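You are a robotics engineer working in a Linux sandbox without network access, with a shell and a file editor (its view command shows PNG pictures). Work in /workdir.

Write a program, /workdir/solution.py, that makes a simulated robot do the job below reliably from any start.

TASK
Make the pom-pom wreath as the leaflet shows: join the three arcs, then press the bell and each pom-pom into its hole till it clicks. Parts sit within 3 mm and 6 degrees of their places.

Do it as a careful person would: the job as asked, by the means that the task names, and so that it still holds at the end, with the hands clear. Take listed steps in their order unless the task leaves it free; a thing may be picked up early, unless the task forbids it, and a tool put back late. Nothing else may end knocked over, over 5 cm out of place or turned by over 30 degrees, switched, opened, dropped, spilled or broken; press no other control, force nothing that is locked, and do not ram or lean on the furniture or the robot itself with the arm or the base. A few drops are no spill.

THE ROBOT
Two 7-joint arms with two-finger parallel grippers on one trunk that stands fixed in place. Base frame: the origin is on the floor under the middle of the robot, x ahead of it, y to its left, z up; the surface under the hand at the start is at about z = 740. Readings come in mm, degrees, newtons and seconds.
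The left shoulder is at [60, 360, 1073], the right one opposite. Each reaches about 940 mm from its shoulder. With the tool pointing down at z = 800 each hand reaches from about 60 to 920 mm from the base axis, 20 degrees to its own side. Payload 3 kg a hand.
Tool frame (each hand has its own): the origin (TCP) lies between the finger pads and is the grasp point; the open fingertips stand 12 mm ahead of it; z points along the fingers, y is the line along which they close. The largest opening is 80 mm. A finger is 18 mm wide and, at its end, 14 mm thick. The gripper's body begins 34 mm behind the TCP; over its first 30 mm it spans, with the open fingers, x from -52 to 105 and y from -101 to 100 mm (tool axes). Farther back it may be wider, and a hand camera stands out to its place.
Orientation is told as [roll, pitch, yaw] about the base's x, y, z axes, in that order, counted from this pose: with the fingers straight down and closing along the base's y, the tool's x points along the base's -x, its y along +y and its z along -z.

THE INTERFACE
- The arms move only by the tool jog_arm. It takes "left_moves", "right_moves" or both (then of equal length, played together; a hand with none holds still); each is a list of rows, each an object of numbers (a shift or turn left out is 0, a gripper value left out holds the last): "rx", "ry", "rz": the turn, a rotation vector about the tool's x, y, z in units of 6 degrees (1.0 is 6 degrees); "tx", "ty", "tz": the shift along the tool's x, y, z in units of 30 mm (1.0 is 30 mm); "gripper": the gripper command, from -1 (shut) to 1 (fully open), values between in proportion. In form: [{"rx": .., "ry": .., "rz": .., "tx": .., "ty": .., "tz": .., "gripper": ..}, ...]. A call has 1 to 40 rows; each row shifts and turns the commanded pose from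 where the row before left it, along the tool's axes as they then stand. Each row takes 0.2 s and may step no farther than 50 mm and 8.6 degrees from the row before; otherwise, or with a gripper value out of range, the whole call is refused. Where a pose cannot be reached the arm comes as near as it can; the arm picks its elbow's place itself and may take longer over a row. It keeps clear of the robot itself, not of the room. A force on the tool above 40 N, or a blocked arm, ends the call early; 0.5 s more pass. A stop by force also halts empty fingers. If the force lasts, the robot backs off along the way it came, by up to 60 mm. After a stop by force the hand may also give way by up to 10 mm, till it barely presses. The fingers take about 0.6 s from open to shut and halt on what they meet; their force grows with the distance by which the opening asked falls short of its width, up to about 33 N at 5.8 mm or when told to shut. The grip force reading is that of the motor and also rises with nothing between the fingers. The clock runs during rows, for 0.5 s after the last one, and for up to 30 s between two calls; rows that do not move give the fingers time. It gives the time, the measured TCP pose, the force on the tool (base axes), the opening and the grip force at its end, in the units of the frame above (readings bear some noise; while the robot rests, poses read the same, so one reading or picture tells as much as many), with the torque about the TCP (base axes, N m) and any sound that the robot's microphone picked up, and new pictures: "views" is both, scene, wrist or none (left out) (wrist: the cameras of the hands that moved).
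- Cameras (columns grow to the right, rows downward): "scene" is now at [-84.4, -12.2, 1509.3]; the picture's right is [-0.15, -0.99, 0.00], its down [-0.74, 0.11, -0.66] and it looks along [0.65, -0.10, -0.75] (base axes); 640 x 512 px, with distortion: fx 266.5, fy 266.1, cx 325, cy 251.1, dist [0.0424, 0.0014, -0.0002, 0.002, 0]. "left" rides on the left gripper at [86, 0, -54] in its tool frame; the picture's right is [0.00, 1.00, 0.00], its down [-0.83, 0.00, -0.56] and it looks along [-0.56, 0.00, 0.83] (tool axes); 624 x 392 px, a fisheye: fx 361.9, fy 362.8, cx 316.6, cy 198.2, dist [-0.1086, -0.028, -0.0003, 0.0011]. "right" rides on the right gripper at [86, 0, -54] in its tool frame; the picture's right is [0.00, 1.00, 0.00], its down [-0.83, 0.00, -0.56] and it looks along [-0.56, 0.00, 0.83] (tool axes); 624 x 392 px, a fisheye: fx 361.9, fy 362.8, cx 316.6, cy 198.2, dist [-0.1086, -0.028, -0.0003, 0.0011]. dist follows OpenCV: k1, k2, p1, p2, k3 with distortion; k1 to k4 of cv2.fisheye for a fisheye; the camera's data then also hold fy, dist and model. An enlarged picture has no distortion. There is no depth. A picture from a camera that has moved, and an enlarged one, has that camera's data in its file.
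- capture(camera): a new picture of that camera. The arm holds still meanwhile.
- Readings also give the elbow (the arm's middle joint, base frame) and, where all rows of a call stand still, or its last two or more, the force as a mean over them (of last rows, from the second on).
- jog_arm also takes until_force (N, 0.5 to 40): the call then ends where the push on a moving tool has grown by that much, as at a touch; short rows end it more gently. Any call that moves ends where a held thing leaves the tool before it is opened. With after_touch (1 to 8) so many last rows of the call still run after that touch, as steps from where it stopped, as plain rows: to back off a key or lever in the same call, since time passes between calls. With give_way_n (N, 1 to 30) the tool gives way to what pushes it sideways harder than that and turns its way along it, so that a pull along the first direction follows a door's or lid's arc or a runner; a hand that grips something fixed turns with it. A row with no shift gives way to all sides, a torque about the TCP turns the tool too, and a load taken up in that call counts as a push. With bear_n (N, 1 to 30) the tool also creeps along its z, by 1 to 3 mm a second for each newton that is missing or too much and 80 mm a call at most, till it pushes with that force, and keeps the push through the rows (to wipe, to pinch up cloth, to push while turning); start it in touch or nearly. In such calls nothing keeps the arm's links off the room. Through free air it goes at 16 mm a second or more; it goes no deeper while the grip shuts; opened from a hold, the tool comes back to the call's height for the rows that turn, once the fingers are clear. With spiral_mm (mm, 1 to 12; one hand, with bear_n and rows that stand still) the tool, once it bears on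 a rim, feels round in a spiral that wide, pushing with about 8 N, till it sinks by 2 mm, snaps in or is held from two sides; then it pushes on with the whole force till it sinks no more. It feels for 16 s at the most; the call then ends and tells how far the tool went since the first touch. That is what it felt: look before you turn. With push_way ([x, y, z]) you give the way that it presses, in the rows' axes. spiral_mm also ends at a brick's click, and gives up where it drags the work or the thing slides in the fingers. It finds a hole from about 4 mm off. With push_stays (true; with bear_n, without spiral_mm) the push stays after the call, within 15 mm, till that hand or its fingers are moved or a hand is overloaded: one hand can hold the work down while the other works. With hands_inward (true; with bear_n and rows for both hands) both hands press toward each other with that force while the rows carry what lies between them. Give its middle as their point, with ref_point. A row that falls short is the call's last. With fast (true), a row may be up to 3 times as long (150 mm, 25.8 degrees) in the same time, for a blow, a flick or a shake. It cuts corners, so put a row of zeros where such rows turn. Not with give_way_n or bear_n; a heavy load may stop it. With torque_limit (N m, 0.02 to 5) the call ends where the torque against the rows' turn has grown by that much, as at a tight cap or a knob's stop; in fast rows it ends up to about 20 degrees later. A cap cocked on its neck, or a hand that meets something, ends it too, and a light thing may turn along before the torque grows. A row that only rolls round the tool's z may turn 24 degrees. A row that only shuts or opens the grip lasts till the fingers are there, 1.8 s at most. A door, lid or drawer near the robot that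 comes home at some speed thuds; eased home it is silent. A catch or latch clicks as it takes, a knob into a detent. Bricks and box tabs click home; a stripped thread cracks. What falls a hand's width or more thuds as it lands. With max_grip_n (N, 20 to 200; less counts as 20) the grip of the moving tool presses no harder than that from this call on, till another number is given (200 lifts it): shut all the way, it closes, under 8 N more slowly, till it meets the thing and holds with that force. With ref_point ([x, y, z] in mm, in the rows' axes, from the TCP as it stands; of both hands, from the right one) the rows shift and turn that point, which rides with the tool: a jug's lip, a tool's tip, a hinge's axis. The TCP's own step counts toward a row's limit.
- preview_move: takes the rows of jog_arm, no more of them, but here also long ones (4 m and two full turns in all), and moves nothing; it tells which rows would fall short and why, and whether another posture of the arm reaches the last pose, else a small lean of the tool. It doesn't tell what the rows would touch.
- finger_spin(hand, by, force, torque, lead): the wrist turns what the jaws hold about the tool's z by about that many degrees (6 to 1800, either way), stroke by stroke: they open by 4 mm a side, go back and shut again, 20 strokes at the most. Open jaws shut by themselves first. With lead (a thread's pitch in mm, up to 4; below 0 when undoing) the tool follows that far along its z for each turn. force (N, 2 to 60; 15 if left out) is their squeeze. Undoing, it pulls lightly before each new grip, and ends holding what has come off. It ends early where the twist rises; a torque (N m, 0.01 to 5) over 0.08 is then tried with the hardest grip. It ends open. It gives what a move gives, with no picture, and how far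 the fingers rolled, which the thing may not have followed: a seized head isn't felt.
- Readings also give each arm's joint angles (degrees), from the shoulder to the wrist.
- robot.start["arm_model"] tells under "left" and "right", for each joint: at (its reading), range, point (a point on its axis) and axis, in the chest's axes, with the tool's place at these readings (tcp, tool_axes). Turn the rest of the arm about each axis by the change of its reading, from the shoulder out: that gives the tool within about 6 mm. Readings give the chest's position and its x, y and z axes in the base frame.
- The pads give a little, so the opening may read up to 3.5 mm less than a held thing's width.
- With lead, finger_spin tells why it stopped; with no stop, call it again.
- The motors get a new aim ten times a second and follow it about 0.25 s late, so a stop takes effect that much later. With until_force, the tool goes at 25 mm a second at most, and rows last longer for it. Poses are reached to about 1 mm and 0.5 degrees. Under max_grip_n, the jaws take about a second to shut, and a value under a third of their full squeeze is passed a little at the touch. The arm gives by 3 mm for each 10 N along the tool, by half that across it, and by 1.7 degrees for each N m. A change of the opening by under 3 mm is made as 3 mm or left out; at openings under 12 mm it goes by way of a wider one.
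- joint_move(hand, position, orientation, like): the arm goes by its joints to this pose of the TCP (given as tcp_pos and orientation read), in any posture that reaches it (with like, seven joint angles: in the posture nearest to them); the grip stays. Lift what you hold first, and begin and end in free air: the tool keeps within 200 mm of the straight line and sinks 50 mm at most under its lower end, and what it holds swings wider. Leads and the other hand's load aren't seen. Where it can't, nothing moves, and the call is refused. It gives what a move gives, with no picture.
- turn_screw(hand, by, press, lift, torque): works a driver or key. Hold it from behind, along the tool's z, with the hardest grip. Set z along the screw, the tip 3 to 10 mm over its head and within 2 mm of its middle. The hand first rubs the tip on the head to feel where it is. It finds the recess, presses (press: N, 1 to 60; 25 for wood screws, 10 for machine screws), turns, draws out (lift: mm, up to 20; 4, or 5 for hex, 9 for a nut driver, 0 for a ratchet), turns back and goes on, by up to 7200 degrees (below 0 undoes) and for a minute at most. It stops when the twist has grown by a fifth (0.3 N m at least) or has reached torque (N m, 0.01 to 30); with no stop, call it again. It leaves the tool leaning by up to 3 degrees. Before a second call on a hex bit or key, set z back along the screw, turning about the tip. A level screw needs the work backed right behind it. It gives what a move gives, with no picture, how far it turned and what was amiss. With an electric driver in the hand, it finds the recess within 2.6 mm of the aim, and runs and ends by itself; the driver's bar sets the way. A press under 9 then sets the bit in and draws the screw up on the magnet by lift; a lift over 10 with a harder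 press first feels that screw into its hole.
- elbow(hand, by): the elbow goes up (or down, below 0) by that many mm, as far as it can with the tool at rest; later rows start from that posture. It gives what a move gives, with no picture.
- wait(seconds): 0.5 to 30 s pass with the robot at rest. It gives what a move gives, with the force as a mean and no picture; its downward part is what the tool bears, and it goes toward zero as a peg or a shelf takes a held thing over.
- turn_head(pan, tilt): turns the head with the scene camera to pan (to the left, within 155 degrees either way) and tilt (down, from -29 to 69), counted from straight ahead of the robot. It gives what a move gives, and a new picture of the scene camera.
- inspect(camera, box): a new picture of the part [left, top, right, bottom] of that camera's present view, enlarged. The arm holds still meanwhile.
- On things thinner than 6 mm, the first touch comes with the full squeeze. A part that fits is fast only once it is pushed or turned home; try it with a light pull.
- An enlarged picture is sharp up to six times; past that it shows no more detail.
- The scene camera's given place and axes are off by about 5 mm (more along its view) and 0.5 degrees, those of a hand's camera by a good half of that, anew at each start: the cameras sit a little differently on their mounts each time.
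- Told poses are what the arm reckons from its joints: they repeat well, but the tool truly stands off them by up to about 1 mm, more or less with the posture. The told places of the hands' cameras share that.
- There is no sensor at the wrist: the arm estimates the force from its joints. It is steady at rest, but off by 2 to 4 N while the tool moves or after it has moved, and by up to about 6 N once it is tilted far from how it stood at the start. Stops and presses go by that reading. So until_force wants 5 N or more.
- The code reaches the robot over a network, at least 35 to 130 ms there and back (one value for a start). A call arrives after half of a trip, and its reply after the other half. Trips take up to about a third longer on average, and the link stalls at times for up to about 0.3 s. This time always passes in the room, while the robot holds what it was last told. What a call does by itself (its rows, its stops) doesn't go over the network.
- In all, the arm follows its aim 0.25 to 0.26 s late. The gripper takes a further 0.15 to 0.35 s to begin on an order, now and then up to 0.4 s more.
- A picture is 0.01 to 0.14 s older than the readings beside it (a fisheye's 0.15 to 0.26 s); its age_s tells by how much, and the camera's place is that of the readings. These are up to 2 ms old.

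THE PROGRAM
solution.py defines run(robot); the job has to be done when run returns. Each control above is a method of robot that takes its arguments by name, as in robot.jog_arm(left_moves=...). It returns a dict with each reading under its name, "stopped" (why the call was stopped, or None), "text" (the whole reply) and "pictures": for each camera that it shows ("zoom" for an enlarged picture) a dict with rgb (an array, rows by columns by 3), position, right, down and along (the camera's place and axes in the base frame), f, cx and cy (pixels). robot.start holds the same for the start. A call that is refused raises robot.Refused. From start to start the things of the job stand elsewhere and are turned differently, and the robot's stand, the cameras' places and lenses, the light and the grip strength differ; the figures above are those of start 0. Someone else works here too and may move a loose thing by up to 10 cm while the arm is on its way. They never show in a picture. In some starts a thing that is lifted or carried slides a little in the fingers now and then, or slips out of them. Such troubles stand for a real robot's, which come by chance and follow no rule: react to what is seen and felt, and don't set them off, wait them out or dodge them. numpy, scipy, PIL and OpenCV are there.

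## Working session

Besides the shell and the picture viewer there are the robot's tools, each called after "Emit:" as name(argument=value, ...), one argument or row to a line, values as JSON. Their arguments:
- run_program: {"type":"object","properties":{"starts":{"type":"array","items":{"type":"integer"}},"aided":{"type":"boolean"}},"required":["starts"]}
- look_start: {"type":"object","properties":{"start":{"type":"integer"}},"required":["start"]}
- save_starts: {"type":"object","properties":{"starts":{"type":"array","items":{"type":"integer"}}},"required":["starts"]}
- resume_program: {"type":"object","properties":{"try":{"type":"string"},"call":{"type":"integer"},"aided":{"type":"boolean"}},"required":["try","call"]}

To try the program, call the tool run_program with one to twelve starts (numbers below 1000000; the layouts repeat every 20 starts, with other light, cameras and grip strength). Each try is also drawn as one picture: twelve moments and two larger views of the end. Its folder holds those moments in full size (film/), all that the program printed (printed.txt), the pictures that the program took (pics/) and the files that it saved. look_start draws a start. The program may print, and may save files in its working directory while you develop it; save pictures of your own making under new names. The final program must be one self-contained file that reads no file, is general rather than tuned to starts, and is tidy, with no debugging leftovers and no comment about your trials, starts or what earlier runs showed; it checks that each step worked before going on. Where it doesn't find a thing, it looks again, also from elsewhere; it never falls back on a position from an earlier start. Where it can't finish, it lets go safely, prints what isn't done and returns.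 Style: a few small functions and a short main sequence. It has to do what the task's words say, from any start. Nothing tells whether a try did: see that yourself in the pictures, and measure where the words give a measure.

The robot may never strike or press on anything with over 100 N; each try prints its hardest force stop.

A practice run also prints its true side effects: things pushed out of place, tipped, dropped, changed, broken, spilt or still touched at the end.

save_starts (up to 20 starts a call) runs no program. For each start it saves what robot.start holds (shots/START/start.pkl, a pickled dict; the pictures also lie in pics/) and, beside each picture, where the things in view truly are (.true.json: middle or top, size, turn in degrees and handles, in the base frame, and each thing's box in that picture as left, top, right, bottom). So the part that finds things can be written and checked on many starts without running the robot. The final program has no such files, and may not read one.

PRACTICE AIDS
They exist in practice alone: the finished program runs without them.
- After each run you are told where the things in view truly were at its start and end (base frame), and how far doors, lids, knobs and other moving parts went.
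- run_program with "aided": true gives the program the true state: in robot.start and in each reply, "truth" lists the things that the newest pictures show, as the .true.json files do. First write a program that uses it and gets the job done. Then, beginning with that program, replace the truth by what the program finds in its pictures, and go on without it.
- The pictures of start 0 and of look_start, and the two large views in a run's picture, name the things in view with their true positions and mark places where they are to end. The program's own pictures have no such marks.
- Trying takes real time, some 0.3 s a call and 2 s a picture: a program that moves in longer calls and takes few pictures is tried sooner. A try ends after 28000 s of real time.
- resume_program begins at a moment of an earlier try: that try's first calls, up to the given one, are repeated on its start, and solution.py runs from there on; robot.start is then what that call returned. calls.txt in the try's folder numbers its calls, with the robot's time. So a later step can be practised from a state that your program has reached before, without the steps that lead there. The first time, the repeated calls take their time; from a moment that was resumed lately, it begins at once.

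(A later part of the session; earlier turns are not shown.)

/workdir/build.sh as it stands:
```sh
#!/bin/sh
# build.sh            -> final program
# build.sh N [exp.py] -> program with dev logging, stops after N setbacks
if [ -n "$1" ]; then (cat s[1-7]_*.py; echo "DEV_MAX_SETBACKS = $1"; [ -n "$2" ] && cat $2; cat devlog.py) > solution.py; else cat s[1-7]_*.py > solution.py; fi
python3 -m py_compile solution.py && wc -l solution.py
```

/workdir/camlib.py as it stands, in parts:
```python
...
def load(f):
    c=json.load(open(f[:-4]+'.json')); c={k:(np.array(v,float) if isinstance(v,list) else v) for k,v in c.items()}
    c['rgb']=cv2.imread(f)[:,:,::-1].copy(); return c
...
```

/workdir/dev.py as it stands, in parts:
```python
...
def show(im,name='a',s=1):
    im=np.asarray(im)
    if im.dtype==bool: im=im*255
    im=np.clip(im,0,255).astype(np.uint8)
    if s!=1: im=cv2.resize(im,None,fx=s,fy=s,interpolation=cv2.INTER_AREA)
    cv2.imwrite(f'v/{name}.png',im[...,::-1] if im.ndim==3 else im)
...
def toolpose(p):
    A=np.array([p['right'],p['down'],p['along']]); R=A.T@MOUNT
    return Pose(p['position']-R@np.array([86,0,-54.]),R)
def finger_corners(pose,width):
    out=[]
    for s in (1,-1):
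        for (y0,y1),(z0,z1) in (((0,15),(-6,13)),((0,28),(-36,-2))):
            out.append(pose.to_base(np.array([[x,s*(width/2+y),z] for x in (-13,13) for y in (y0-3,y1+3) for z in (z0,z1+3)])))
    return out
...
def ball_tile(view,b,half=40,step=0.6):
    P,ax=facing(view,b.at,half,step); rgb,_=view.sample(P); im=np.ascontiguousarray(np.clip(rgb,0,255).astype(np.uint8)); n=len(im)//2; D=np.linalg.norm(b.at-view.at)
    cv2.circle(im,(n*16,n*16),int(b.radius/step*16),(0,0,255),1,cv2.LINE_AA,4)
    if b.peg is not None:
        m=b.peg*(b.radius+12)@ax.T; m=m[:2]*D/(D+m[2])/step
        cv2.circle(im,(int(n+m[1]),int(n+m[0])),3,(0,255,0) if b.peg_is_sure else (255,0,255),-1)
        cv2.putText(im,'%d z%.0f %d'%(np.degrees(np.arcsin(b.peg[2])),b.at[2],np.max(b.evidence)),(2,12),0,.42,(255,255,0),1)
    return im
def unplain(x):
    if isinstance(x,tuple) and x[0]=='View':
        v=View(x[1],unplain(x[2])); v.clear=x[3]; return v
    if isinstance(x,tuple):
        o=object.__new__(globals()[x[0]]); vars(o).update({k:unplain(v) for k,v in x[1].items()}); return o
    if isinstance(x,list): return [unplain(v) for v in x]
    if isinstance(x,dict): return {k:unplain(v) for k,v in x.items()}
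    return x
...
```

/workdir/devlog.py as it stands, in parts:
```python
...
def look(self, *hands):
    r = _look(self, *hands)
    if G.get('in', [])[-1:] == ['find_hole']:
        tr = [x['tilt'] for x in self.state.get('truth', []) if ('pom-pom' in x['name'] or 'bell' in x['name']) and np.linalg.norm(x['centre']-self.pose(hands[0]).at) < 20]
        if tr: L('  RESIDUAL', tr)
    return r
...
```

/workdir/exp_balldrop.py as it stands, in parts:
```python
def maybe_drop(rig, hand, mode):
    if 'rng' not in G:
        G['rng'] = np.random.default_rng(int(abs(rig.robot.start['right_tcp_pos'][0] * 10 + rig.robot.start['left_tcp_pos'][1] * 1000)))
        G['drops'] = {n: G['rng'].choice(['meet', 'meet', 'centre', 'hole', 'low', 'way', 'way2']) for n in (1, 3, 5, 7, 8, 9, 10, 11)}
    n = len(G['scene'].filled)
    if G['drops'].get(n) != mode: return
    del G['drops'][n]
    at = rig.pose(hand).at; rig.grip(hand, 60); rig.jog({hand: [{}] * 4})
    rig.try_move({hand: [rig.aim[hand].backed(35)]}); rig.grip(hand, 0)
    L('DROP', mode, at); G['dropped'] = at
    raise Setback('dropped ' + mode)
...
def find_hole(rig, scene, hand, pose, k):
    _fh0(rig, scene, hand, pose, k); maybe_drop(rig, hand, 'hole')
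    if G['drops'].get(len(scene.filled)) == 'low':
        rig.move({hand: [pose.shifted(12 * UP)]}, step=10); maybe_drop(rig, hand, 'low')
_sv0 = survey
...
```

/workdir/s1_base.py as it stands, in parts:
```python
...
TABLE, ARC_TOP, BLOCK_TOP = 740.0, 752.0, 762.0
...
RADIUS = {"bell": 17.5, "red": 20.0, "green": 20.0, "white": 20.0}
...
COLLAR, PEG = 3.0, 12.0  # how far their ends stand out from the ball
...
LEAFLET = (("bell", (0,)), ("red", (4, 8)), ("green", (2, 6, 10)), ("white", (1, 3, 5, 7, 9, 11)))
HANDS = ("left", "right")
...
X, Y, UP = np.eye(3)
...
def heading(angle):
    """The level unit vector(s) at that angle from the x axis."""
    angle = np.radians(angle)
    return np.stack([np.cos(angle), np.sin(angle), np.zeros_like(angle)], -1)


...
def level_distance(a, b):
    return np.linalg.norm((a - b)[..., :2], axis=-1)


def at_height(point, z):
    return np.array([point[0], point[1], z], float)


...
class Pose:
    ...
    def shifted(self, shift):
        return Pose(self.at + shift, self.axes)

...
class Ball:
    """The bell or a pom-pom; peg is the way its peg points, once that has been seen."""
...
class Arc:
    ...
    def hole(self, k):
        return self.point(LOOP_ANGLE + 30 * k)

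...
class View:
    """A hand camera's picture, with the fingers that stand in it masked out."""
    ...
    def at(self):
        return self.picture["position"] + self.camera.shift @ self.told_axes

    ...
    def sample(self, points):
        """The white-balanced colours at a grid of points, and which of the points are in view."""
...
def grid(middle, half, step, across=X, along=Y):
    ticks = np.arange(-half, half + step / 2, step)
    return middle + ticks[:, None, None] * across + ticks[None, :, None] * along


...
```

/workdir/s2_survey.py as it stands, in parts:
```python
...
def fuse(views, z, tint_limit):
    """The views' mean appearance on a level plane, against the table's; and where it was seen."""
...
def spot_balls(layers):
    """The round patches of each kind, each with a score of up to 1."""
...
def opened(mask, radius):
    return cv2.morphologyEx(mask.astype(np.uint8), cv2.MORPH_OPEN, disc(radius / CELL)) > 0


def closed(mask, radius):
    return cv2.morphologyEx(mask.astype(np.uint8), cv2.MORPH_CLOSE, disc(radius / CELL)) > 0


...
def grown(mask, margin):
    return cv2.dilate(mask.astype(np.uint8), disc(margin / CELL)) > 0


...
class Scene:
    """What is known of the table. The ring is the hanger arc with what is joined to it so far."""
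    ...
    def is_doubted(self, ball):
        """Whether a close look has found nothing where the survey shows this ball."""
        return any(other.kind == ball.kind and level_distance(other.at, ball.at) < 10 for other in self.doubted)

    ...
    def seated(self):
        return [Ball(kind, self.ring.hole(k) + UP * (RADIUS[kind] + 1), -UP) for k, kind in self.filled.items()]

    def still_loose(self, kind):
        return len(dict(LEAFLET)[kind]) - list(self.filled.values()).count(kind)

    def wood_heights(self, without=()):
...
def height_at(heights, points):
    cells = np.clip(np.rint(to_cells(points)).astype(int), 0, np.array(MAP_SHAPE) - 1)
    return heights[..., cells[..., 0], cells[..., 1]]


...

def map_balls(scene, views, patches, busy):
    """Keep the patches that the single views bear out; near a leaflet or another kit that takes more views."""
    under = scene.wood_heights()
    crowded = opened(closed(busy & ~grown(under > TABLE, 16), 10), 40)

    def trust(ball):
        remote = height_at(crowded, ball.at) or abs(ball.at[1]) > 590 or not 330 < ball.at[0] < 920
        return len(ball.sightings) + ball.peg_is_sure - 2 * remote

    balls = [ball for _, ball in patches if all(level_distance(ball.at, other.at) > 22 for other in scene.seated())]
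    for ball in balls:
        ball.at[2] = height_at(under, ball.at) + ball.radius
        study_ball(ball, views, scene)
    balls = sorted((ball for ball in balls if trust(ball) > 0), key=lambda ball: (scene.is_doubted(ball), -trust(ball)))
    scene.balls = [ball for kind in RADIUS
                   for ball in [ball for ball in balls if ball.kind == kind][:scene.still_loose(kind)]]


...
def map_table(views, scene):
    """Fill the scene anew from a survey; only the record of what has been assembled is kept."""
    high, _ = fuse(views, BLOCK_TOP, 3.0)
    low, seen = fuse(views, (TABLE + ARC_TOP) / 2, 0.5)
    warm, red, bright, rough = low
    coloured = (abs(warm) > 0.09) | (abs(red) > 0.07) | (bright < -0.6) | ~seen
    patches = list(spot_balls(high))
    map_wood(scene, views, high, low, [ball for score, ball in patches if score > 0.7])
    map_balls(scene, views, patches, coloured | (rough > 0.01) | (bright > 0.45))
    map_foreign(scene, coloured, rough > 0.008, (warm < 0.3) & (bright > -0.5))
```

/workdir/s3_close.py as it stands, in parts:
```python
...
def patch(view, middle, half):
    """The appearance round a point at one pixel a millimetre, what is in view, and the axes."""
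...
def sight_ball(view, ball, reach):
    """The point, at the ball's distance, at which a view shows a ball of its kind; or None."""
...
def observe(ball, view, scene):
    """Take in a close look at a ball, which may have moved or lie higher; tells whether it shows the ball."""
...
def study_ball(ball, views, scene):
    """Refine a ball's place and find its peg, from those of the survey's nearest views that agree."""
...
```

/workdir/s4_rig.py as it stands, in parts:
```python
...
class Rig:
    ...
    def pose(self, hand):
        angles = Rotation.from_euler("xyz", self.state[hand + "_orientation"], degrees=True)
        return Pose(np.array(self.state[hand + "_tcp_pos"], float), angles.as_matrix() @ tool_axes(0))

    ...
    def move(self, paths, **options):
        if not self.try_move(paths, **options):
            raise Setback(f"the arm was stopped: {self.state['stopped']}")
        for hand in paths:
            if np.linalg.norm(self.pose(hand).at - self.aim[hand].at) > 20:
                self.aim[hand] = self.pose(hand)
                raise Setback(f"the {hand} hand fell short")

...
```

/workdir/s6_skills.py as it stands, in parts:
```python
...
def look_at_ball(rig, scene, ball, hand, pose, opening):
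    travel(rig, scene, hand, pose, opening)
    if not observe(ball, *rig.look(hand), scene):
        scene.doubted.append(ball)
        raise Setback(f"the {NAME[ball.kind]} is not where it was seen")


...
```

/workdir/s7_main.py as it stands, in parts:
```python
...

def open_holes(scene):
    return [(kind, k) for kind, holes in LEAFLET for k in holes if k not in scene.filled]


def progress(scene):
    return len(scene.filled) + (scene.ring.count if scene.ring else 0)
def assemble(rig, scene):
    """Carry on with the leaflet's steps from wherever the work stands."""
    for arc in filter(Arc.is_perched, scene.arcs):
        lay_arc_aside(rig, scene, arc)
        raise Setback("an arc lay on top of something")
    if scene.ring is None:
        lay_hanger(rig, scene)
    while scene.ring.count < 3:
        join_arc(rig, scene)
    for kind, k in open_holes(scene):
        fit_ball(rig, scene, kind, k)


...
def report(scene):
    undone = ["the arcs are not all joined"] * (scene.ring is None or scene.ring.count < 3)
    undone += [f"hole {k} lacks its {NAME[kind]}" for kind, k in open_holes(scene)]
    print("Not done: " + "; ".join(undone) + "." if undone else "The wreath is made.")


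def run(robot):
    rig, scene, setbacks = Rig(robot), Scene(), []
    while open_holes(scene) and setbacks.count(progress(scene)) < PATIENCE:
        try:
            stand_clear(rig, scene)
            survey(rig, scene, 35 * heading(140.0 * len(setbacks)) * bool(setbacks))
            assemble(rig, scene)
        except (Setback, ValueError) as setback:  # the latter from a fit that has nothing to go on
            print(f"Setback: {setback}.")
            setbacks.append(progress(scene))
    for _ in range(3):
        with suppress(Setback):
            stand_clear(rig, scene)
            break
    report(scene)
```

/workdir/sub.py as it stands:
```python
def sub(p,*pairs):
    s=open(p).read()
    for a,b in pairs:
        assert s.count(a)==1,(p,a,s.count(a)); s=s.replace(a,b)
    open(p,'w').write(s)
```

```bash
cd /workdir && cat > t49.py <<'E'
from dev import *
import re,os
def surveys(run):
    """all surveys of a dev run: (scene dump file, views)"""
    d=glob.glob(f'runs/{run}*')[0]
    idx=sorted({int(os.path.basename(f).split('_')[0]) for f in glob.glob(d+'/pics/*_left.png')} & {int(os.path.basename(f).split('_')[0]) for f in glob.glob(d+'/pics/*_right.png')}-{0})
    groups=[idx[i:i+6] for i in range(0,len(idx)-5,6)]
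    dumps=sorted(glob.glob(d+'/d_scene_*.pkl'))
    for g,f in zip(groups,dumps):
        yield f,g,d
def views_of(f,g,d):
    sc,cams=unplain(pickle.load(open(f,'rb'))); cams=dict(zip(HANDS,cams))
    V=[]
    for i in g:
        for h in HANDS:
            p=camlib.load(f'{d}/pics/{i:03d}_{h}.png'); V.append(View(p,cams[h],finger_corners(toolpose(p),2)))
    return V,sc
if __name__=='__main__':
  tiles=[]
  for run,k in (('048_start73',5),('048_start75',7)):
    S=list(surveys(run)); print(len(S),S[-1])
    V,sc=views_of(*S[-2])
    high,_=fuse(V,BLOCK_TOP,3.0)
    print([(round(s,2),b.kind,b.at[:2]) for s,b in spot_balls(high) if level_distance(b.at,sc.ring.centre)<150], sc.ring.hole(k))
    b=Ball('white',sc.ring.hole(k)+UP*31)
    vs=sorted([v for v in V if v.sample(grid(b.at,30,15))[1].all()],key=lambda v:np.linalg.norm(v.at-b.at))[:5]
    print([None if (p:=sight_ball(v,b,14)) is None else p-b.at for v in vs])
    row=[ball_tile(v,b,70,0.6) for v in vs]; row+= [row[0]*0]*(5-len(row)); tiles.append(np.hstack(row))
    study_ball(b,V,sc); print(b.at,len(b.sightings),b.peg,b.peg_is_sure)
  show(np.vstack(tiles))
E
python3 t49.py
```

```text
16 ('runs/048_start73/d_scene_2126_c992.pkl', [1048, 1050, 1052, 1054, 1056, 1058], 'runs/048_start73')
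[(np.float32(0.97), 'bell', array([394., -66.])), (np.float32(0.98), 'red', array([504.,  38.])), (np.float32(0.98), 'red', array([ 540., -108.])), (np.float32(0.97), 'green', array([418.,  18.])), (np.float32(0.97), 'green', array([ 454., -130.])), (np.float32(0.96), 'green', array([566., -24.])), (np.float32(0.83), 'white', array([ 410., -110.])), (np.float32(0.77), 'white', array([ 498., -130.])), (np.float32(0.55), 'white', array([550.,  50.]))] [562.59 -70.26 752.  ]
[array([-0.82,  3.43,  1.47]), array([-0.35,  4.34,  2.06]), array([-1.01,  1.09, -0.56]), array([-2.17,  0.31,  0.03]), array([ 0.62,  2.48, -1.05])]
[561.12 -61.97 774.19] 2 [-0.1   0.79 -0.6 ] False
15 ('runs/048_start75/d_scene_2223_c1085.pkl', [1141, 1143, 1145, 1147, 1150, 1152], 'runs/048_start75')
[(np.float32(0.98), 'bell', array([ 396., -150.])), (np.float32(0.97), 'red', array([350.,  -2.])), (np.float32(0.98), 'red', array([506., -40.])), (np.float32(0.91), 'green', array([328., -92.])), (np.float32(0.96), 'green', array([440.,  20.])), (np.float32(0.97), 'green', array([ 482., -126.])), (np.float32(0.76), 'white', array([ 442., -146.])), (np.float32(0.57), 'white', array([480.,   2.])), (np.float32(0.62), 'white', array([498., -90.]))] [393.74  20.59 752.  ]
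[array([-5.32, -4.42,  1.77]), array([-5.41, -5.21, -1.46]), array([-4.6 , -2.57,  4.59]), array([-6.86, -5.  ,  0.43]), array([-2.88, -2.89,  4.41])]
[387.48  15.21 780.03] 4 [ 0.05 -0.73 -0.68] False
```

View /workdir/v/a.png

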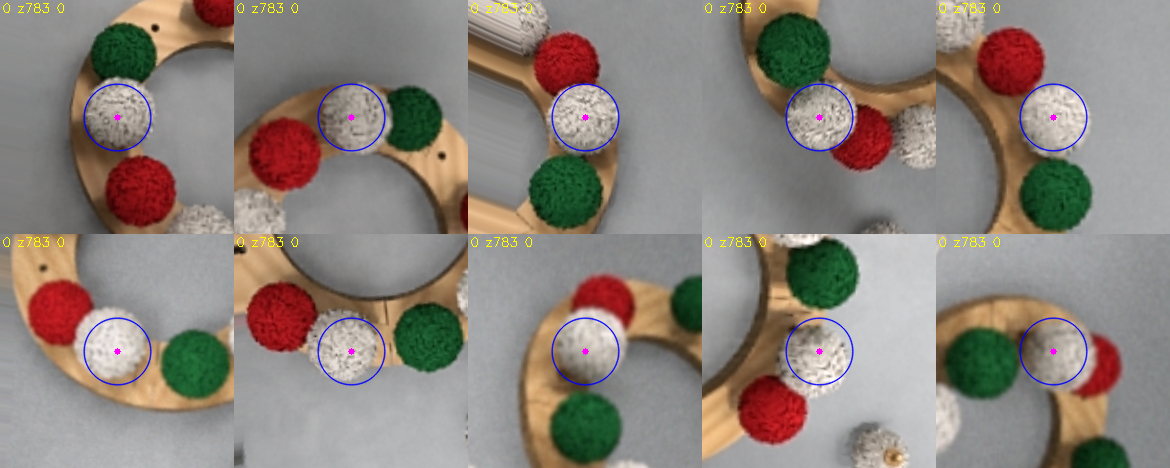

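```bash
cd /workdir && python3 - <<'E'
from sub import sub
sub('s2_survey.py',
('''    def still_loose(self, kind):
''','''    def open_holes(self):
        return [(kind, k) for kind, holes in LEAFLET for k in holes if k not in self.filled]

    def still_loose(self, kind):
'''),
('''def map_balls(scene, views, patches, busy):
    """Keep the patches that the single views bear out; near a leaflet or another kit that takes more views."""
    under = scene.wood_heights()
    crowded = opened(closed(busy & ~grown(under > TABLE, 16), 10), 40)
''','''def likely_balls(scene, patches):
    """A ball at each patch, and one on the hole in work: standing on its peg, it is too high to make a patch."""
    under = scene.wood_heights()
    balls = [replace(ball, at=at_height(ball.at, height_at(under, ball.at) + ball.radius)) for _, ball in patches]
    if scene.ring and scene.ring.count == 3:
        kind, k = scene.open_holes()[0]
        if all(level_distance(ball.at, scene.ring.hole(k)) > 25 for ball in balls):
            balls.append(Ball(kind, scene.ring.hole(k) + UP * (RADIUS[kind] + PEG)))
    return balls


def map_balls(scene, views, balls, busy):
    """Keep the loose balls that the single views bear out; near a leaflet or another kit that takes more views."""
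    crowded = opened(closed(busy & ~grown(scene.wood_heights() > TABLE, 16), 10), 40)
'''),
('''    balls = [ball for _, ball in patches if all(level_distance(ball.at, other.at) > 22 for other in scene.seated())]
    for ball in balls:
        ball.at[2] = height_at(under, ball.at) + ball.radius
        study_ball(ball, views, scene)
    balls = sorted((ball for ball in balls if trust(ball) > 0), key=lambda ball: (scene.is_doubted(ball), -trust(ball)))
''','''    for ball in filter(scene.is_loose, balls):
        study_ball(ball, views, scene)
    balls = sorted((ball for ball in balls if scene.is_loose(ball) and trust(ball) > 0),
                   key=lambda ball: (scene.is_doubted(ball), -trust(ball)))
'''),
('''    def open_holes(self):
''','''    def is_loose(self, ball):
        return all(level_distance(ball.at, other.at) > 22 for other in self.seated())

    def open_holes(self):
'''),
('''    map_balls(scene, views, patches, coloured''','''    map_balls(scene, views, likely_balls(scene, patches), coloured'''))
sub('s7_main.py',
('''def open_holes(scene):
    return [(kind, k) for kind, holes in LEAFLET for k in holes if k not in scene.filled]


''',''),
('''    for kind, k in open_holes(scene):
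        fit_ball''','''    for kind, k in scene.open_holes():
        fit_ball'''),
('for kind, k in open_holes(scene)]','for kind, k in scene.open_holes()]'),
('while open_holes(scene) and','while scene.open_holes() and'))
E
cat > t50.py <<'E'
from t49 import *
from multiprocessing import Pool
import copy
def job(a):
    run,i,s=a
    V,sc=views_of(*s)
    if not sc.ring or sc.ring.count<3: return None
    old=list(sc.balls); ring=copy.deepcopy(sc.ring)
    for k,v in vars(Scene()).items(): vars(sc).setdefault(k,v)
    map_table(V,sc)
    new=[b for b in sc.balls if min([99]+[level_distance(b.at,o.at) for o in old])>8]
    gone=[b for b in old if min([99]+[level_distance(b.at,o.at) for o in sc.balls])>8]
    return run,i,len(sc.filled),len(sc.balls),'new',[(b.kind,b.at.round(),len(b.sightings)) for b in new],'gone',[(b.kind,b.at.round()) for b in gone]
if __name__=='__main__':
    J=[]
    for d in sorted(glob.glob('runs/048_*')):
        run=os.path.basename(d)
        J+=[(run,i,s) for i,s in enumerate(surveys(run))]
    print(len(J))
    with Pool(4) as p:
        for r in p.imap(job,J):
            if r and (r[5] or r[7] or r[2]+r[3]!=12): print(*r,flush=True)
E
nproc; timeout 560 python3 t50.py
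```

```text
2
106
048_start68 10 11 0 new [] gone []
048_start68 11 11 0 new [] gone []
048_start68 12 11 0 new [] gone []
048_start68 13 11 0 new [] gone []
048_start68 14 11 0 new [] gone []
048_start68 15 11 0 new [] gone [('white', array([326., 107., 772.]))]
048_start68 16 11 0 new [] gone []
048_start68 17 11 0 new [] gone []
048_start68 18 11 0 new [] gone []
048_start69 6 8 3 new [] gone []
048_start69 7 9 2 new [] gone []
048_start69 8 10 2 new [('white', array([ 263., -144.,  760.]), 3)] gone [('white', array([327.,   0., 775.]))]
048_start71 4 7 5 new [] gone [('white', array([847., 215., 761.]))]
048_start72 9 9 3 new [('white', array([347.,   6., 772.]), 1)] gone []
048_start73 7 8 4 new [('white', array([559., -59., 772.]), 1)] gone []
048_start73 8 8 4 new [('white', array([559., -62., 774.]), 2)] gone []
048_start73 9 8 4 new [('white', array([561., -61., 775.]), 2)] gone []
048_start73 10 8 4 new [('white', array([557., -60., 772.]), 1)] gone []
048_start73 11 8 4 new [('white', array([560., -63., 774.]), 2)] gone []
048_start73 12 8 4 new [('white', array([559., -60., 772.]), 1)] gone []
048_start73 13 8 4 new [('white', array([559., -61., 774.]), 2)] gone []
048_start73 14 8 4 new [('white', array([561., -62., 774.]), 2)] gone []
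048_start73 15 8 4 new [('white', array([557., -60., 772.]), 1)] gone []
048_start75 6 9 3 new [('white', array([389.,  19., 772.]), 1)] gone []
048_start75 7 9 3 new [('white', array([388.,  15., 781.]), 4)] gone []
048_start75 8 9 3 new [('white', array([387.,  16., 780.]), 4)] gone []
048_start75 9 9 3 new [('white', array([390.,  12., 772.]), 1)] gone []
048_start75 10 9 3 new [('white', array([388.,  15., 780.]), 4)] gone []
048_start75 11 9 2 new [('white', array([389.,  19., 772.]), 1)] gone []
048_start75 12 9 3 new [('white', array([388.,  15., 781.]), 4)] gone []
048_start75 13 9 3 new [('white', array([387.,  15., 780.]), 4)] gone []
048_start75 14 9 3 new [('white', array([390.,  12., 772.]), 1)] gone []
```

```bash
cd /workdir && grep -E "unmatched|survey" runs/048_start72/log.txt | sed -n 17,24p | cut -c1-250; grep -E "unmatched|survey" runs/048_start71/log.txt | sed -n 7,12p | cut -c1-250; cat > t51.py <<'E'
from t49 import *
S=list(surveys('048_start71')); V,sc=views_of(*S[4]); print([(b.kind,b.at.round(),len(b.sightings)) for b in sc.balls], sc.filled)
map_table(V,sc); print([(b.kind,b.at.round(),len(b.sightings)) for b in sc.balls])
E
python3 t51.py
```

```text
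1416.6 c687   unmatched truth [] loose 4 of 4 new [('white', array([445.9,  -9.7, 760.3]), True)]
1416.6 c687 survey [([466.0, 2.0], 331, 3, True)] w445,-9 w789,-180 w826,-363 w320,81
1567.3 c765   unmatched truth [('white', [345.0, 53.0, 765.0], 144)] loose 2 of 3 new []
1567.3 c765 survey [([466.0, 2.0], 331, 3, True)] w825,-364 w316,85
1747.3 c849   unmatched truth [('white', [344.0, 56.0, 765.0], 144)] loose 2 of 2 new [('white', array([328. , 132.5, 760.2]), True), ('white', array([332.1, -19.2, 760. ]), False)]
1747.3 c849 survey [([468.0, 2.0], 330, 3, True)] w328,132 w332,-19?
1908.9 c922   unmatched truth [] loose 1 of 1 new [('white', array([344.1,  59.5, 760.3]), True)]
1908.9 c922 survey [([468.0, 2.0], 331, 3, True)] w344,59
 846.4 c418   unmatched truth [] loose 7 of 7 new [('green', array([535. ,   6.4, 774.4]), False)]
 846.4 c418 survey [([476.0, -44.0], 29, 3, True)] g535,6? w550,193 w556,-380 w624,-288 w682,-464 w746,340 w845,214
1063.8 c532   unmatched truth [] loose 5 of 5 new [('white', array([443.3,  49.6, 773.8]), False)]
1063.8 c532 survey [([474.0, -44.0], 29, 3, True)] w556,-379 w682,-464 w746,340 w846,214 w443,49?
1183.0 c589   unmatched truth [] loose 4 of 4 new [('white', array([ 423.1, -325.4,  758.9]), True), ('white', array([ 542.3, -245.9,  759.5]), True)]
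1183.0 c589 survey [([476.0, -42.0], 27, 3, True)] w423,-325 w542,-245 w845,214 w682,-463
[('white', array([ 556., -379.,  760.]), 4), ('white', array([ 683., -464.,  760.]), 4), ('white', array([746., 341., 760.]), 4), ('white', array([847., 215., 761.]), 4), ('white', array([443.,  50., 774.]), 4)] {0: 'bell', 4: 'red', 8: 'red', 2: 'green', 6: 'green', 10: 'green', 1: 'white'}
[('white', array([ 556., -379.,  760.]), 4), ('white', array([ 683., -464.,  760.]), 4), ('white', array([746., 341., 760.]), 4), ('white', array([443.,  47., 774.]), 4), ('white', array([443.,  50., 774.]), 4)]
```

```bash
cd /workdir && python3 - <<'E'
from sub import sub
sub('s2_survey.py',
('''        kind, k = scene.open_holes()[0]
        if all(level_distance(ball.at, scene.ring.hole(k)) > 25 for ball in balls):
            balls.append(Ball(kind, scene.ring.hole(k) + UP * (RADIUS[kind] + PEG)))
    return balls
''','''        kind, k = scene.open_holes()[0]
        balls.append(Ball(kind, scene.ring.hole(k) + UP * (RADIUS[kind] + PEG)))
    return [ball for ball in balls if scene.is_loose(ball)]
'''),
('''    for ball in filter(scene.is_loose, balls):
        study_ball(ball, views, scene)
    balls = sorted((ball for ball in balls if scene.is_loose(ball) and trust(ball) > 0),
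                   key=lambda ball: (scene.is_doubted(ball), -trust(ball)))
    scene.balls = [ball for kind in RADIUS
                   for ball in [ball for ball in balls if ball.kind == kind][:scene.still_loose(kind)]]
''','''    for ball in balls:
        study_ball(ball, views, scene)
    scene.balls = []
    for ball in sorted(balls, key=lambda ball: (list(RADIUS).index(ball.kind), scene.is_doubted(ball), -trust(ball))):
        gaps = [level_distance(ball.at, other.at) for other in scene.balls if other.kind == ball.kind]
        if trust(ball) > 0 and scene.is_loose(ball) and len(gaps) < scene.still_loose(ball.kind) and min(gaps + [99]) > 22:
            scene.balls.append(ball)
'''))
sub('s6_skills.py',
('''    if not observe(ball, *rig.look(hand), scene):
''','''    if not (observe(ball, *rig.look(hand), scene) and scene.is_loose(ball)):
'''))
sub('s2_survey.py',
('''    scene.balls = []
    for ball in sorted(balls, key=lambda ball: (list(RADIUS).index(ball.kind), scene.is_doubted(ball), -trust(ball))):
        gaps = [level_distance(ball.at, other.at) for other in scene.balls if other.kind == ball.kind]
        if trust(ball) > 0 and scene.is_loose(ball) and len(gaps) < scene.still_loose(ball.kind) and min(gaps + [99]) > 22:
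            scene.balls.append(ball)
''','''    balls, scene.balls = [ball for ball in balls if trust(ball) > 0 and scene.is_loose(ball)], []
    for ball in sorted(balls, key=lambda ball: (scene.is_doubted(ball), -trust(ball))):
        gaps = [level_distance(ball.at, other.at) for other in scene.balls if other.kind == ball.kind]
        if len(gaps) < scene.still_loose(ball.kind) and all(gap > 22 for gap in gaps):
            scene.balls.append(ball)
'''))
E
sed -n '/^def likely_balls/,/^def map_foreign/p' s2_survey.py; timeout 560 python3 t50.py
```

```text
def likely_balls(scene, patches):
    """A ball at each patch, and one on the hole in work: standing on its peg, it is too high to make a patch."""
    under = scene.wood_heights()
    balls = [replace(ball, at=at_height(ball.at, height_at(under, ball.at) + ball.radius)) for _, ball in patches]
    if scene.ring and scene.ring.count == 3:
        kind, k = scene.open_holes()[0]
        balls.append(Ball(kind, scene.ring.hole(k) + UP * (RADIUS[kind] + PEG)))
    return [ball for ball in balls if scene.is_loose(ball)]


def map_balls(scene, views, balls, busy):
    """Keep the loose balls that the single views bear out; near a leaflet or another kit that takes more views."""
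    crowded = opened(closed(busy & ~grown(scene.wood_heights() > TABLE, 16), 10), 40)

    def trust(ball):
        remote = height_at(crowded, ball.at) or abs(ball.at[1]) > 590 or not 330 < ball.at[0] < 920
        return len(ball.sightings) + ball.peg_is_sure - 2 * remote

    for ball in balls:
        study_ball(ball, views, scene)
    balls, scene.balls = [ball for ball in balls if trust(ball) > 0 and scene.is_loose(ball)], []
    for ball in sorted(balls, key=lambda ball: (scene.is_doubted(ball), -trust(ball))):
        gaps = [level_distance(ball.at, other.at) for other in scene.balls if other.kind == ball.kind]
        if len(gaps) < scene.still_loose(ball.kind) and all(gap > 22 for gap in gaps):
            scene.balls.append(ball)


def map_foreign(scene, coloured, textured, pale):
106
048_start68 10 11 0 new [] gone []
048_start68 11 11 0 new [] gone []
048_start68 12 11 0 new [] gone []
048_start68 13 11 0 new [] gone []
048_start68 14 11 0 new [] gone []
048_start68 15 11 0 new [] gone [('white', array([326., 107., 772.]))]
048_start68 16 11 0 new [] gone []
048_start68 17 11 0 new [] gone []
048_start68 18 11 0 new [] gone []
048_start69 6 8 3 new [] gone []
048_start69 7 9 2 new [] gone []
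048_start69 8 10 2 new [('white', array([ 263., -144.,  760.]), 3)] gone [('white', array([327.,   0., 775.]))]
048_start72 9 9 3 new [('white', array([347.,   6., 772.]), 1)] gone []
048_start73 7 8 4 new [('white', array([559., -59., 772.]), 1)] gone []
048_start73 8 8 4 new [('white', array([559., -62., 774.]), 2)] gone []
048_start73 9 8 4 new [('white', array([561., -61., 775.]), 2)] gone []
048_start73 10 8 4 new [('white', array([557., -60., 772.]), 1)] gone []
048_start73 11 8 4 new [('white', array([560., -63., 774.]), 2)] gone []
048_start73 12 8 4 new [('white', array([559., -60., 772.]), 1)] gone []
048_start73 13 8 4 new [('white', array([559., -61., 774.]), 2)] gone []
048_start73 14 8 4 new [('white', array([561., -62., 774.]), 2)] gone []
048_start73 15 8 4 new [('white', array([557., -60., 772.]), 1)] gone []
048_start75 6 9 3 new [('white', array([389.,  19., 772.]), 1)] gone []
048_start75 7 9 3 new [('white', array([388.,  15., 781.]), 4)] gone []
```

```bash
cd /workdir && python3 - <<'E'
s=open('exp_balldrop.py').read()
s=s.replace("{n: G['rng'].choice(['meet', 'meet', 'centre', 'hole', 'low', 'way', 'way2']) for n in (1, 3, 5, 7, 8, 9, 10, 11)}","{n: 'low' for n in (0, 4, 7, 9, 11)}")
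s=s.replace("rig.move({hand: [pose.shifted(12 * UP)]}, step=10)","rig.move({hand: [pose.shifted(G['rng'].uniform(10.5, 13) * UP + G['rng'].uniform(0, 4) * heading(G['rng'].uniform(0, 360)))]}, step=6)")
open('exp_lowdrop.py','w').write(s)
E
./build.sh 22 exp_lowdrop.py
```

```text
1904 solution.py
```

Emit:
run_program(
  starts=[73,75,62,66,68,77],
  aided=true,
)

```text
start 73: the program ran to its end; ended at 1792 s after 870 calls; force stops 0; side effects: none; picture: runs/049_start73/film.png
truly, at the start (base frame, mm): hanger arc middle [783.0, -5.0, 746.0], turned 92.0 degrees; wreath arc middle [538.0, -1.0, 746.0], turned 101.0 degrees; wreath arc middle [663.0, -228.0, 746.0], turned -167.0 degrees; big white pom-pom middle [843.0, 296.0, 760.0], turned 51.0 degrees; wreath bell middle [731.0, -478.0, 758.0], turned 33.0 degrees; big white pom-pom middle [742.0, -104.0, 760.0], turned -161.0 degrees; big green pom-pom middle [654.0, -258.0, 772.0], turned 148.0 degrees; big white pom-pom middle [796.0, -263.0, 757.0], turned -102.0 degrees; big red pom-pom middle [575.0, 48.0, 763.0], turned -48.0 degrees; big white pom-pom middle [654.0, 327.0, 760.0], turned -162.0 degrees; big green pom-pom middle [688.0, 41.0, 760.0], turned 41.0 degrees; big white pom-pom middle [810.0, -400.0, 760.0], turned 37.0 degrees; big red pom-pom middle [817.0, -336.0, 760.0], turned 1.0 degrees; big white pom-pom middle [536.0, -435.0, 760.0], turned 121.0 degrees; big green pom-pom middle [551.0, 118.0, 760.0], turned 90.0 degrees; pom-pom block middle [685.0, -368.0, 751.0], turned -90.0 degrees
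truly, at the end (base frame, mm): hanger arc middle [404.0, -83.0, 746.0], turned 121.0 degrees; wreath arc middle [532.0, -76.0, 746.0], turned -119.0 degrees; wreath arc middle [470.0, 27.0, 746.0], turned 1.0 degrees; big white pom-pom middle [448.0, 43.0, 768.0], turned 58.0 degrees; wreath bell middle [387.0, -67.0, 766.0], turned -47.0 degrees; big white pom-pom middle [533.0, 21.0, 768.0], turned -58.0 degrees; big green pom-pom middle [450.0, -128.0, 768.0], turned -31.0 degrees; big white pom-pom middle [386.0, -21.0, 768.0], turned -40.0 degrees; big red pom-pom middle [535.0, -103.0, 768.0], turned -179.0 degrees; big white pom-pom middle [410.0, -106.0, 768.0], turned 136.0 degrees; big green pom-pom middle [556.0, -18.0, 768.0], turned 108.0 degrees; big white pom-pom middle [557.0, -64.0, 768.0], turned -91.0 degrees; big red pom-pom middle [493.0, 43.0, 768.0], turned -13.0 degrees; big white pom-pom middle [495.0, -127.0, 768.0], turned -162.0 degrees; big green pom-pom middle [408.0, 19.0, 768.0], turned 61.0 degrees; mitten arm middle [485.0, 570.0, 784.0], turned -90.0 degrees
Setback: the green pom-pom is not where it was seen.
Setback: dropped low.
Setback: the bell is not where it was seen.
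Setback: the arm was stopped: stopped in row 5 (left hand): the held thing left the tool; the commanded pose is now the measured one.
Setback: dropped low.
Setback: the arm was stopped: stopped in row 5 (right hand): the held thing left the tool; the commanded pose is now the measured one.
Setback: dropped low.
Setback: dropped low.
Setback: dropped low.
The wreath is made.
time 1792.3 misses 6

start 75: the program ran to its end; ended at 1736 s after 890 calls; force stops 0; side effects: none; picture: runs/049_start75/film.png
truly, at the start (base frame, mm): hanger arc middle [688.0, -100.0, 746.0], turned -78.0 degrees; wreath arc middle [514.0, 10.0, 746.0], turned 22.0 degrees; wreath arc middle [593.0, -289.0, 746.0], turned -173.0 degrees; big white pom-pom middle [558.0, 48.0, 772.0], turned 155.0 degrees; wreath bell middle [652.0, -545.0, 758.0], turned -149.0 degrees; big white pom-pom middle [437.0, -107.0, 760.0], turned 92.0 degrees; big green pom-pom middle [432.0, -310.0, 760.0], turned 115.0 degrees; big white pom-pom middle [714.0, -533.0, 760.0], turned -7.0 degrees; big red pom-pom middle [580.0, -27.0, 757.0], turned -166.0 degrees; big white pom-pom middle [347.0, -16.0, 757.0], turned -8.0 degrees; big green pom-pom middle [772.0, -34.0, 763.0], turned -57.0 degrees; big white pom-pom middle [736.0, -363.0, 760.0], turned -71.0 degrees; big red pom-pom middle [644.0, -311.0, 772.0], turned 171.0 degrees; big white pom-pom middle [456.0, -499.0, 760.0], turned 93.0 degrees; big green pom-pom middle [730.0, 22.0, 760.0], turned -133.0 degrees; pom-pom block middle [595.0, -420.0, 751.0], turned -90.0 degrees
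truly, at the end (base frame, mm): hanger arc middle [416.0, -138.0, 746.0], turned 179.0 degrees; wreath arc middle [477.0, -25.0, 746.0], turned -61.0 degrees; wreath arc middle [357.0, -24.0, 746.0], turned 59.0 degrees; big white pom-pom middle [439.0, -144.0, 768.0], turned 28.0 degrees; wreath bell middle [393.0, -144.0, 765.0], turned -31.0 degrees; big white pom-pom middle [480.0, 2.0, 768.0], turned -92.0 degrees; big green pom-pom middle [479.0, -122.0, 768.0], turned -137.0 degrees; big white pom-pom middle [354.0, -121.0, 768.0], turned -1.0 degrees; big red pom-pom middle [502.0, -37.0, 768.0], turned -112.0 degrees; big white pom-pom middle [501.0, -83.0, 768.0], turned -84.0 degrees; big green pom-pom middle [332.0, -81.0, 768.0], turned 152.0 degrees; big white pom-pom middle [332.0, -36.0, 768.0], turned -90.0 degrees; big red pom-pom middle [355.0, 4.0, 768.0], turned -155.0 degrees; big white pom-pom middle [395.0, 26.0, 768.0], turned -149.0 degrees; big green pom-pom middle [441.0, 26.0, 768.0], turned -180.0 degrees; tall fir tree middle [490.0, 520.0, 798.0], turned -90.0 degrees
Setback: dropped low.
Setback: dropped low.
Setback: the white pom-pom is not where it was seen.
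Setback: dropped low.
Setback: dropped low.
Setback: the white pom-pom is not where it was seen.
Setback: dropped low.
The wreath is made.
time 1735.5 misses 13

start 62: the program ran to its end; ended at 1890 s after 936 calls; force stops 0; side effects: none; picture: runs/049_start62/film.png
truly, at the start (base frame, mm): hanger arc middle [671.0, -9.0, 746.0], turned 1.0 degrees; wreath arc middle [599.0, 152.0, 746.0], turned -4.0 degrees; wreath arc middle [584.0, -126.0, 746.0], turned -178.0 degrees; big white pom-pom middle [370.0, 274.0, 757.0], turned -161.0 degrees; wreath bell middle [725.0, -345.0, 758.0], turned 148.0 degrees; big white pom-pom middle [519.0, -17.0, 757.0], turned 108.0 degrees; big green pom-pom middle [563.0, -384.0, 760.0], turned 165.0 degrees; big white pom-pom middle [668.0, -185.0, 761.0], turned 140.0 degrees; big red pom-pom middle [722.0, 189.0, 760.0], turned 34.0 degrees; big white pom-pom middle [621.0, 174.0, 772.0], turned -3.0 degrees; big green pom-pom middle [573.0, 57.0, 757.0], turned 14.0 degrees; big white pom-pom middle [733.0, -280.0, 760.0], turned 36.0 degrees; big red pom-pom middle [453.0, -157.0, 760.0], turned 171.0 degrees; big white pom-pom middle [598.0, -183.0, 757.0], turned 115.0 degrees; big green pom-pom middle [546.0, 425.0, 760.0], turned -23.0 degrees; pom-pom block middle [492.0, 299.0, 751.0], turned -95.0 degrees
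truly, at the end (base frame, mm): hanger arc middle [481.0, 42.0, 746.0], turned -59.0 degrees; wreath arc middle [352.0, 35.0, 746.0], turned 61.0 degrees; wreath arc middle [414.0, -68.0, 746.0], turned -179.0 degrees; big white pom-pom middle [328.0, 23.0, 768.0], turned 120.0 degrees; wreath bell middle [498.0, 26.0, 766.0], turned 91.0 degrees; big white pom-pom middle [352.0, -62.0, 768.0], turned 96.0 degrees; big green pom-pom middle [328.0, -23.0, 768.0], turned 121.0 degrees; big white pom-pom middle [499.0, -20.0, 768.0], turned -97.0 degrees; big red pom-pom middle [392.0, -84.0, 768.0], turned 152.0 degrees; big white pom-pom middle [389.0, 86.0, 768.0], turned 1.0 degrees; big green pom-pom middle [435.0, 86.0, 768.0], turned 68.0 degrees; big white pom-pom middle [438.0, -84.0, 768.0], turned 179.0 degrees; big red pom-pom middle [350.0, 63.0, 768.0], turned -136.0 degrees; big white pom-pom middle [475.0, 64.0, 768.0], turned -28.0 degrees; big green pom-pom middle [476.0, -60.0, 768.0], turned 90.0 degrees; turned post middle [583.0, -477.0, 825.0], turned -90.0 degrees
Setback: dropped low.
Setback: the green pom-pom is not where it was seen.
Setback: dropped low.
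Setback: dropped low.
Setback: dropped low.
Setback: there is no room over the hole.
Setback: dropped low.
Setback: the fingers shut to 36 mm, not to 40.
Setback: the fingers shut to 36 mm, not to 40.
Setback: the fingers shut to 0 mm, not to 40.
The wreath is made.
time 1889.6 misses 1

start 66: the program ran to its end; ended at 1963 s after 971 calls; force stops 0; side effects: none; picture: runs/049_start66/film.png
truly, at the start (base frame, mm): hanger arc middle [637.0, -77.0, 746.0], turned -164.0 degrees; wreath arc middle [622.0, 76.0, 746.0], turned 0.0 degrees; wreath arc middle [584.0, -226.0, 746.0], turned -178.0 degrees; big white pom-pom middle [442.0, 277.0, 760.0], turned 136.0 degrees; wreath bell middle [663.0, -292.0, 754.0], turned 44.0 degrees; big white pom-pom middle [746.0, 115.0, 760.0], turned -77.0 degrees; big green pom-pom middle [460.0, -241.0, 760.0], turned -134.0 degrees; big white pom-pom middle [467.0, -361.0, 760.0], turned 176.0 degrees; big red pom-pom middle [523.0, 318.0, 760.0], turned -171.0 degrees; big white pom-pom middle [759.0, 240.0, 760.0], turned 144.0 degrees; big green pom-pom middle [680.0, 53.0, 772.0], turned 109.0 degrees; big white pom-pom middle [657.0, -484.0, 760.0], turned -173.0 degrees; big red pom-pom middle [738.0, -271.0, 760.0], turned 107.0 degrees; big white pom-pom middle [734.0, -459.0, 760.0], turned 156.0 degrees; big green pom-pom middle [469.0, -101.0, 760.0], turned 27.0 degrees; pom-pom block middle [595.0, 210.0, 751.0], turned -90.0 degrees
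truly, at the end (base frame, mm): hanger arc middle [482.0, -3.0, 746.0], turned -60.0 degrees; wreath arc middle [354.0, -7.0, 746.0], turned 60.0 degrees; wreath arc middle [414.0, -112.0, 746.0], turned 180.0 degrees; big white pom-pom middle [476.0, 20.0, 768.0], turned 133.0 degrees; wreath bell middle [499.0, -20.0, 766.0], turned 114.0 degrees; big white pom-pom middle [436.0, -128.0, 768.0], turned -2.0 degrees; big green pom-pom middle [437.0, 43.0, 768.0], turned -16.0 degrees; big white pom-pom middle [352.0, -104.0, 768.0], turned -91.0 degrees; big red pom-pom middle [352.0, 20.0, 768.0], turned 44.0 degrees; big white pom-pom middle [329.0, -19.0, 768.0], turned 73.0 degrees; big green pom-pom middle [476.0, -105.0, 768.0], turned 145.0 degrees; big white pom-pom middle [500.0, -65.0, 768.0], turned -120.0 degrees; big red pom-pom middle [391.0, -127.0, 768.0], turned -36.0 degrees; big white pom-pom middle [392.0, 43.0, 768.0], turned -168.0 degrees; big green pom-pom middle [329.0, -65.0, 768.0], turned -110.0 degrees; tall fir tree middle [490.0, 570.0, 798.0], turned -90.0 degrees
Setback: dropped low.
Setback: dropped low.
Setback: the hole is not where it should be.
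Setback: the hole is not where it should be.
Setback: the fingers shut to 36 mm, not to 40.
Setback: the hole is not where it should be.
Setback: the fingers shut to 36 mm, not to 40.
Setback: the green pom-pom is not where it was seen.
Setback: dropped low.
Setback: the fingers shut to 36 mm, not to 40.
Setback: dropped low.
Setback: dropped low.
The wreath is made.
time 1963.2 misses 3

start 68: the program ran to its end; ended at 1536 s after 735 calls; force stops 10, the hardest at 40 N; side effects: none; picture: runs/049_start68/film.png
truly, at the start (base frame, mm): hanger arc middle [677.0, 132.0, 746.0], turned -74.0 degrees; wreath arc middle [404.0, 168.0, 746.0], turned -145.0 degrees; wreath arc middle [574.0, -37.0, 746.0], turned 5.0 degrees; big white pom-pom middle [613.0, 277.0, 760.0], turned -179.0 degrees; wreath bell middle [473.0, -256.0, 758.0], turned -162.0 degrees; big white pom-pom middle [464.0, 406.0, 760.0], turned -126.0 degrees; big green pom-pom middle [658.0, -265.0, 760.0], turned 165.0 degrees; big white pom-pom middle [458.0, -39.0, 760.0], turned 179.0 degrees; big red pom-pom middle [756.0, 443.0, 760.0], turned -94.0 degrees; big white pom-pom middle [526.0, 210.0, 763.0], turned -26.0 degrees; big green pom-pom middle [711.0, 80.0, 772.0], turned -123.0 degrees; big white pom-pom middle [725.0, -271.0, 760.0], turned 34.0 degrees; big red pom-pom middle [612.0, -77.0, 757.0], turned 124.0 degrees; big white pom-pom middle [539.0, -34.0, 772.0], turned 83.0 degrees; big green pom-pom middle [534.0, 514.0, 760.0], turned 139.0 degrees; turned post middle [583.0, -377.0, 825.0], turned -90.0 degrees
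truly, at the end (base frame, mm): hanger arc middle [412.0, 0.0, 746.0], turned 176.0 degrees; wreath arc middle [479.0, 110.0, 746.0], turned -64.0 degrees; wreath arc middle [359.0, 117.0, 746.0], turned 56.0 degrees; big white pom-pom middle [483.0, 137.0, 768.0], turned 133.0 degrees; wreath bell middle [389.0, -5.0, 766.0], turned 147.0 degrees; big white pom-pom middle [579.0, 221.0, 765.0], turned 112.0 degrees; big green pom-pom middle [331.0, 61.0, 768.0], turned -79.0 degrees; big white pom-pom middle [313.0, -92.0, 765.0], turned -100.0 degrees; big red pom-pom middle [358.0, 144.0, 768.0], turned 36.0 degrees; big white pom-pom middle [501.0, 51.0, 768.0], turned 87.0 degrees; big green pom-pom middle [475.0, 12.0, 768.0], turned 58.0 degrees; big white pom-pom middle [420.0, -137.0, 766.0], turned -140.0 degrees; big red pom-pom middle [503.0, 96.0, 768.0], turned 154.0 degrees; big white pom-pom middle [434.0, -8.0, 768.0], turned -172.0 degrees; big green pom-pom middle [445.0, 162.0, 768.0], turned 25.0 degrees; turned post middle [583.0, -377.0, 825.0], turned -90.0 degrees
Setback: it is not clear which arc has the loop.
Setback: the arm was stopped: stopped in row 19 (left hand): the held thing left the tool; the commanded pose is now the measured one.
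Setback: dropped low.
Setback: the arm was stopped: stopped in row 4 (left hand): the held thing left the tool; the commanded pose is now the measured one.
Setback: the arm was stopped: stopped in row 5 (left hand): the held thing left the tool; the commanded pose is now the measured one.
Setback: dropped low.
Setback: dropped low.
Setback: dropped low.
Setback: the other hand did not get hold of the white pom-pom.
Setback: the arm was stopped: stopped in row 13 (left hand): the force on the tool passed its limit at 40 N (the readings are from after the stop); the commanded pose is now the measured one.
Setback: the arm was stopped: stopped in row 4 (left hand): the force on the tool passed its limit at 40 N (the readings are from after the stop); the commanded pose is now the measured one.
Setback: the arm was stopped: stopped in row 4 (left hand): the force on the tool passed its limit at 40 N (the readings are from after the stop); the commanded pose is now the measured one.
Setback: the arm was stopped: stopped in row 4 (left hand): the force on the tool passed its limit at 40 N (the readings are from after the stop); the commanded pose is now the measured one.
Setback: the arm was stopped: stopped in row 4 (left hand): the force on the tool passed its limit at 40 N (the readings are from after the stop); the commanded pose is now the measured one.
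Setback: the arm was stopped: stopped in row 4 (left hand): the force on the tool passed its limit at 40 N (the readings are from after the stop); the commanded pose is now the measured one.
Setback: the arm was stopped: stopped in row 4 (left hand): the force on the tool passed its limit at 40 N (the readings are from after the stop); the commanded pose is now the measured one.
Setback: the arm was stopped: stopped in row 4 (left hand): the force on the tool passed its limit at 40 N (the readings are from after the stop); the commanded pose is now the measured one.
Not done: hole 7 lacks its white pom-pom; hole 9 lacks its white pom-pom; hole 11 lacks its white pom-pom.
time 1535.6 misses 1

start 77: the program ran to its end; ended at 1648 s after 846 calls; force stops 0; side effects: none; picture: runs/049_start77/film.png
truly, at the start (base frame, mm): hanger arc middle [737.0, -3.0, 746.0], turned -76.0 degrees; wreath arc middle [461.0, -63.0, 746.0], turned -79.0 degrees; wreath arc middle [634.0, -176.0, 746.0], turned -178.0 degrees; big white pom-pom middle [714.0, 385.0, 760.0], turned -89.0 degrees; wreath bell middle [777.0, -366.0, 760.0], turned 30.0 degrees; big white pom-pom middle [618.0, 356.0, 760.0], turned -68.0 degrees; big green pom-pom middle [793.0, -211.0, 760.0], turned -53.0 degrees; big white pom-pom middle [483.0, -366.0, 760.0], turned 114.0 degrees; big red pom-pom middle [658.0, 32.0, 757.0], turned -117.0 degrees; big white pom-pom middle [656.0, 139.0, 760.0], turned 53.0 degrees; big green pom-pom middle [605.0, 9.0, 760.0], turned -21.0 degrees; big white pom-pom middle [511.0, -256.0, 760.0], turned -154.0 degrees; big red pom-pom middle [768.0, -266.0, 760.0], turned 66.0 degrees; big white pom-pom middle [593.0, -437.0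, 760.0], turned 141.0 degrees; big green pom-pom middle [727.0, 115.0, 760.0], turned -47.0 degrees; pom-pom block middle [569.0, 289.0, 751.0], turned -124.0 degrees
truly, at the end (base frame, mm): hanger arc middle [443.0, 128.0, 746.0], turned -3.0 degrees; wreath arc middle [377.0, 18.0, 746.0], turned 117.0 degrees; wreath arc middle [497.0, 11.0, 746.0], turned -123.0 degrees; big white pom-pom middle [522.0, 22.0, 768.0], turned -31.0 degrees; wreath bell middle [466.0, 133.0, 765.0], turned 58.0 degrees; big white pom-pom middle [456.0, -37.0, 768.0], turned 25.0 degrees; big green pom-pom middle [525.0, 68.0, 768.0], turned -78.0 degrees; big white pom-pom middle [420.0, 135.0, 768.0], turned -168.0 degrees; big red pom-pom middle [352.0, 31.0, 768.0], turned -48.0 degrees; big white pom-pom middle [373.0, -9.0, 768.0], turned 132.0 degrees; big green pom-pom middle [380.0, 115.0, 768.0], turned -139.0 degrees; big white pom-pom middle [355.0, 77.0, 768.0], turned -168.0 degrees; big red pom-pom middle [498.0, -16.0, 768.0], turned -153.0 degrees; big white pom-pom middle [503.0, 109.0, 768.0], turned 118.0 degrees; big green pom-pom middle [411.0, -34.0, 768.0], turned -153.0 degrees; turned post middle [633.0, -527.0, 825.0], turned -90.0 degrees
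Setback: dropped low.
Setback: dropped low.
Setback: dropped low.
Setback: the white pom-pom is not where it was seen.
Setback: dropped low.
Setback: dropped low.
Setback: the white pom-pom is not where it was seen.
The wreath is made.
time 1648.1 misses 17
```

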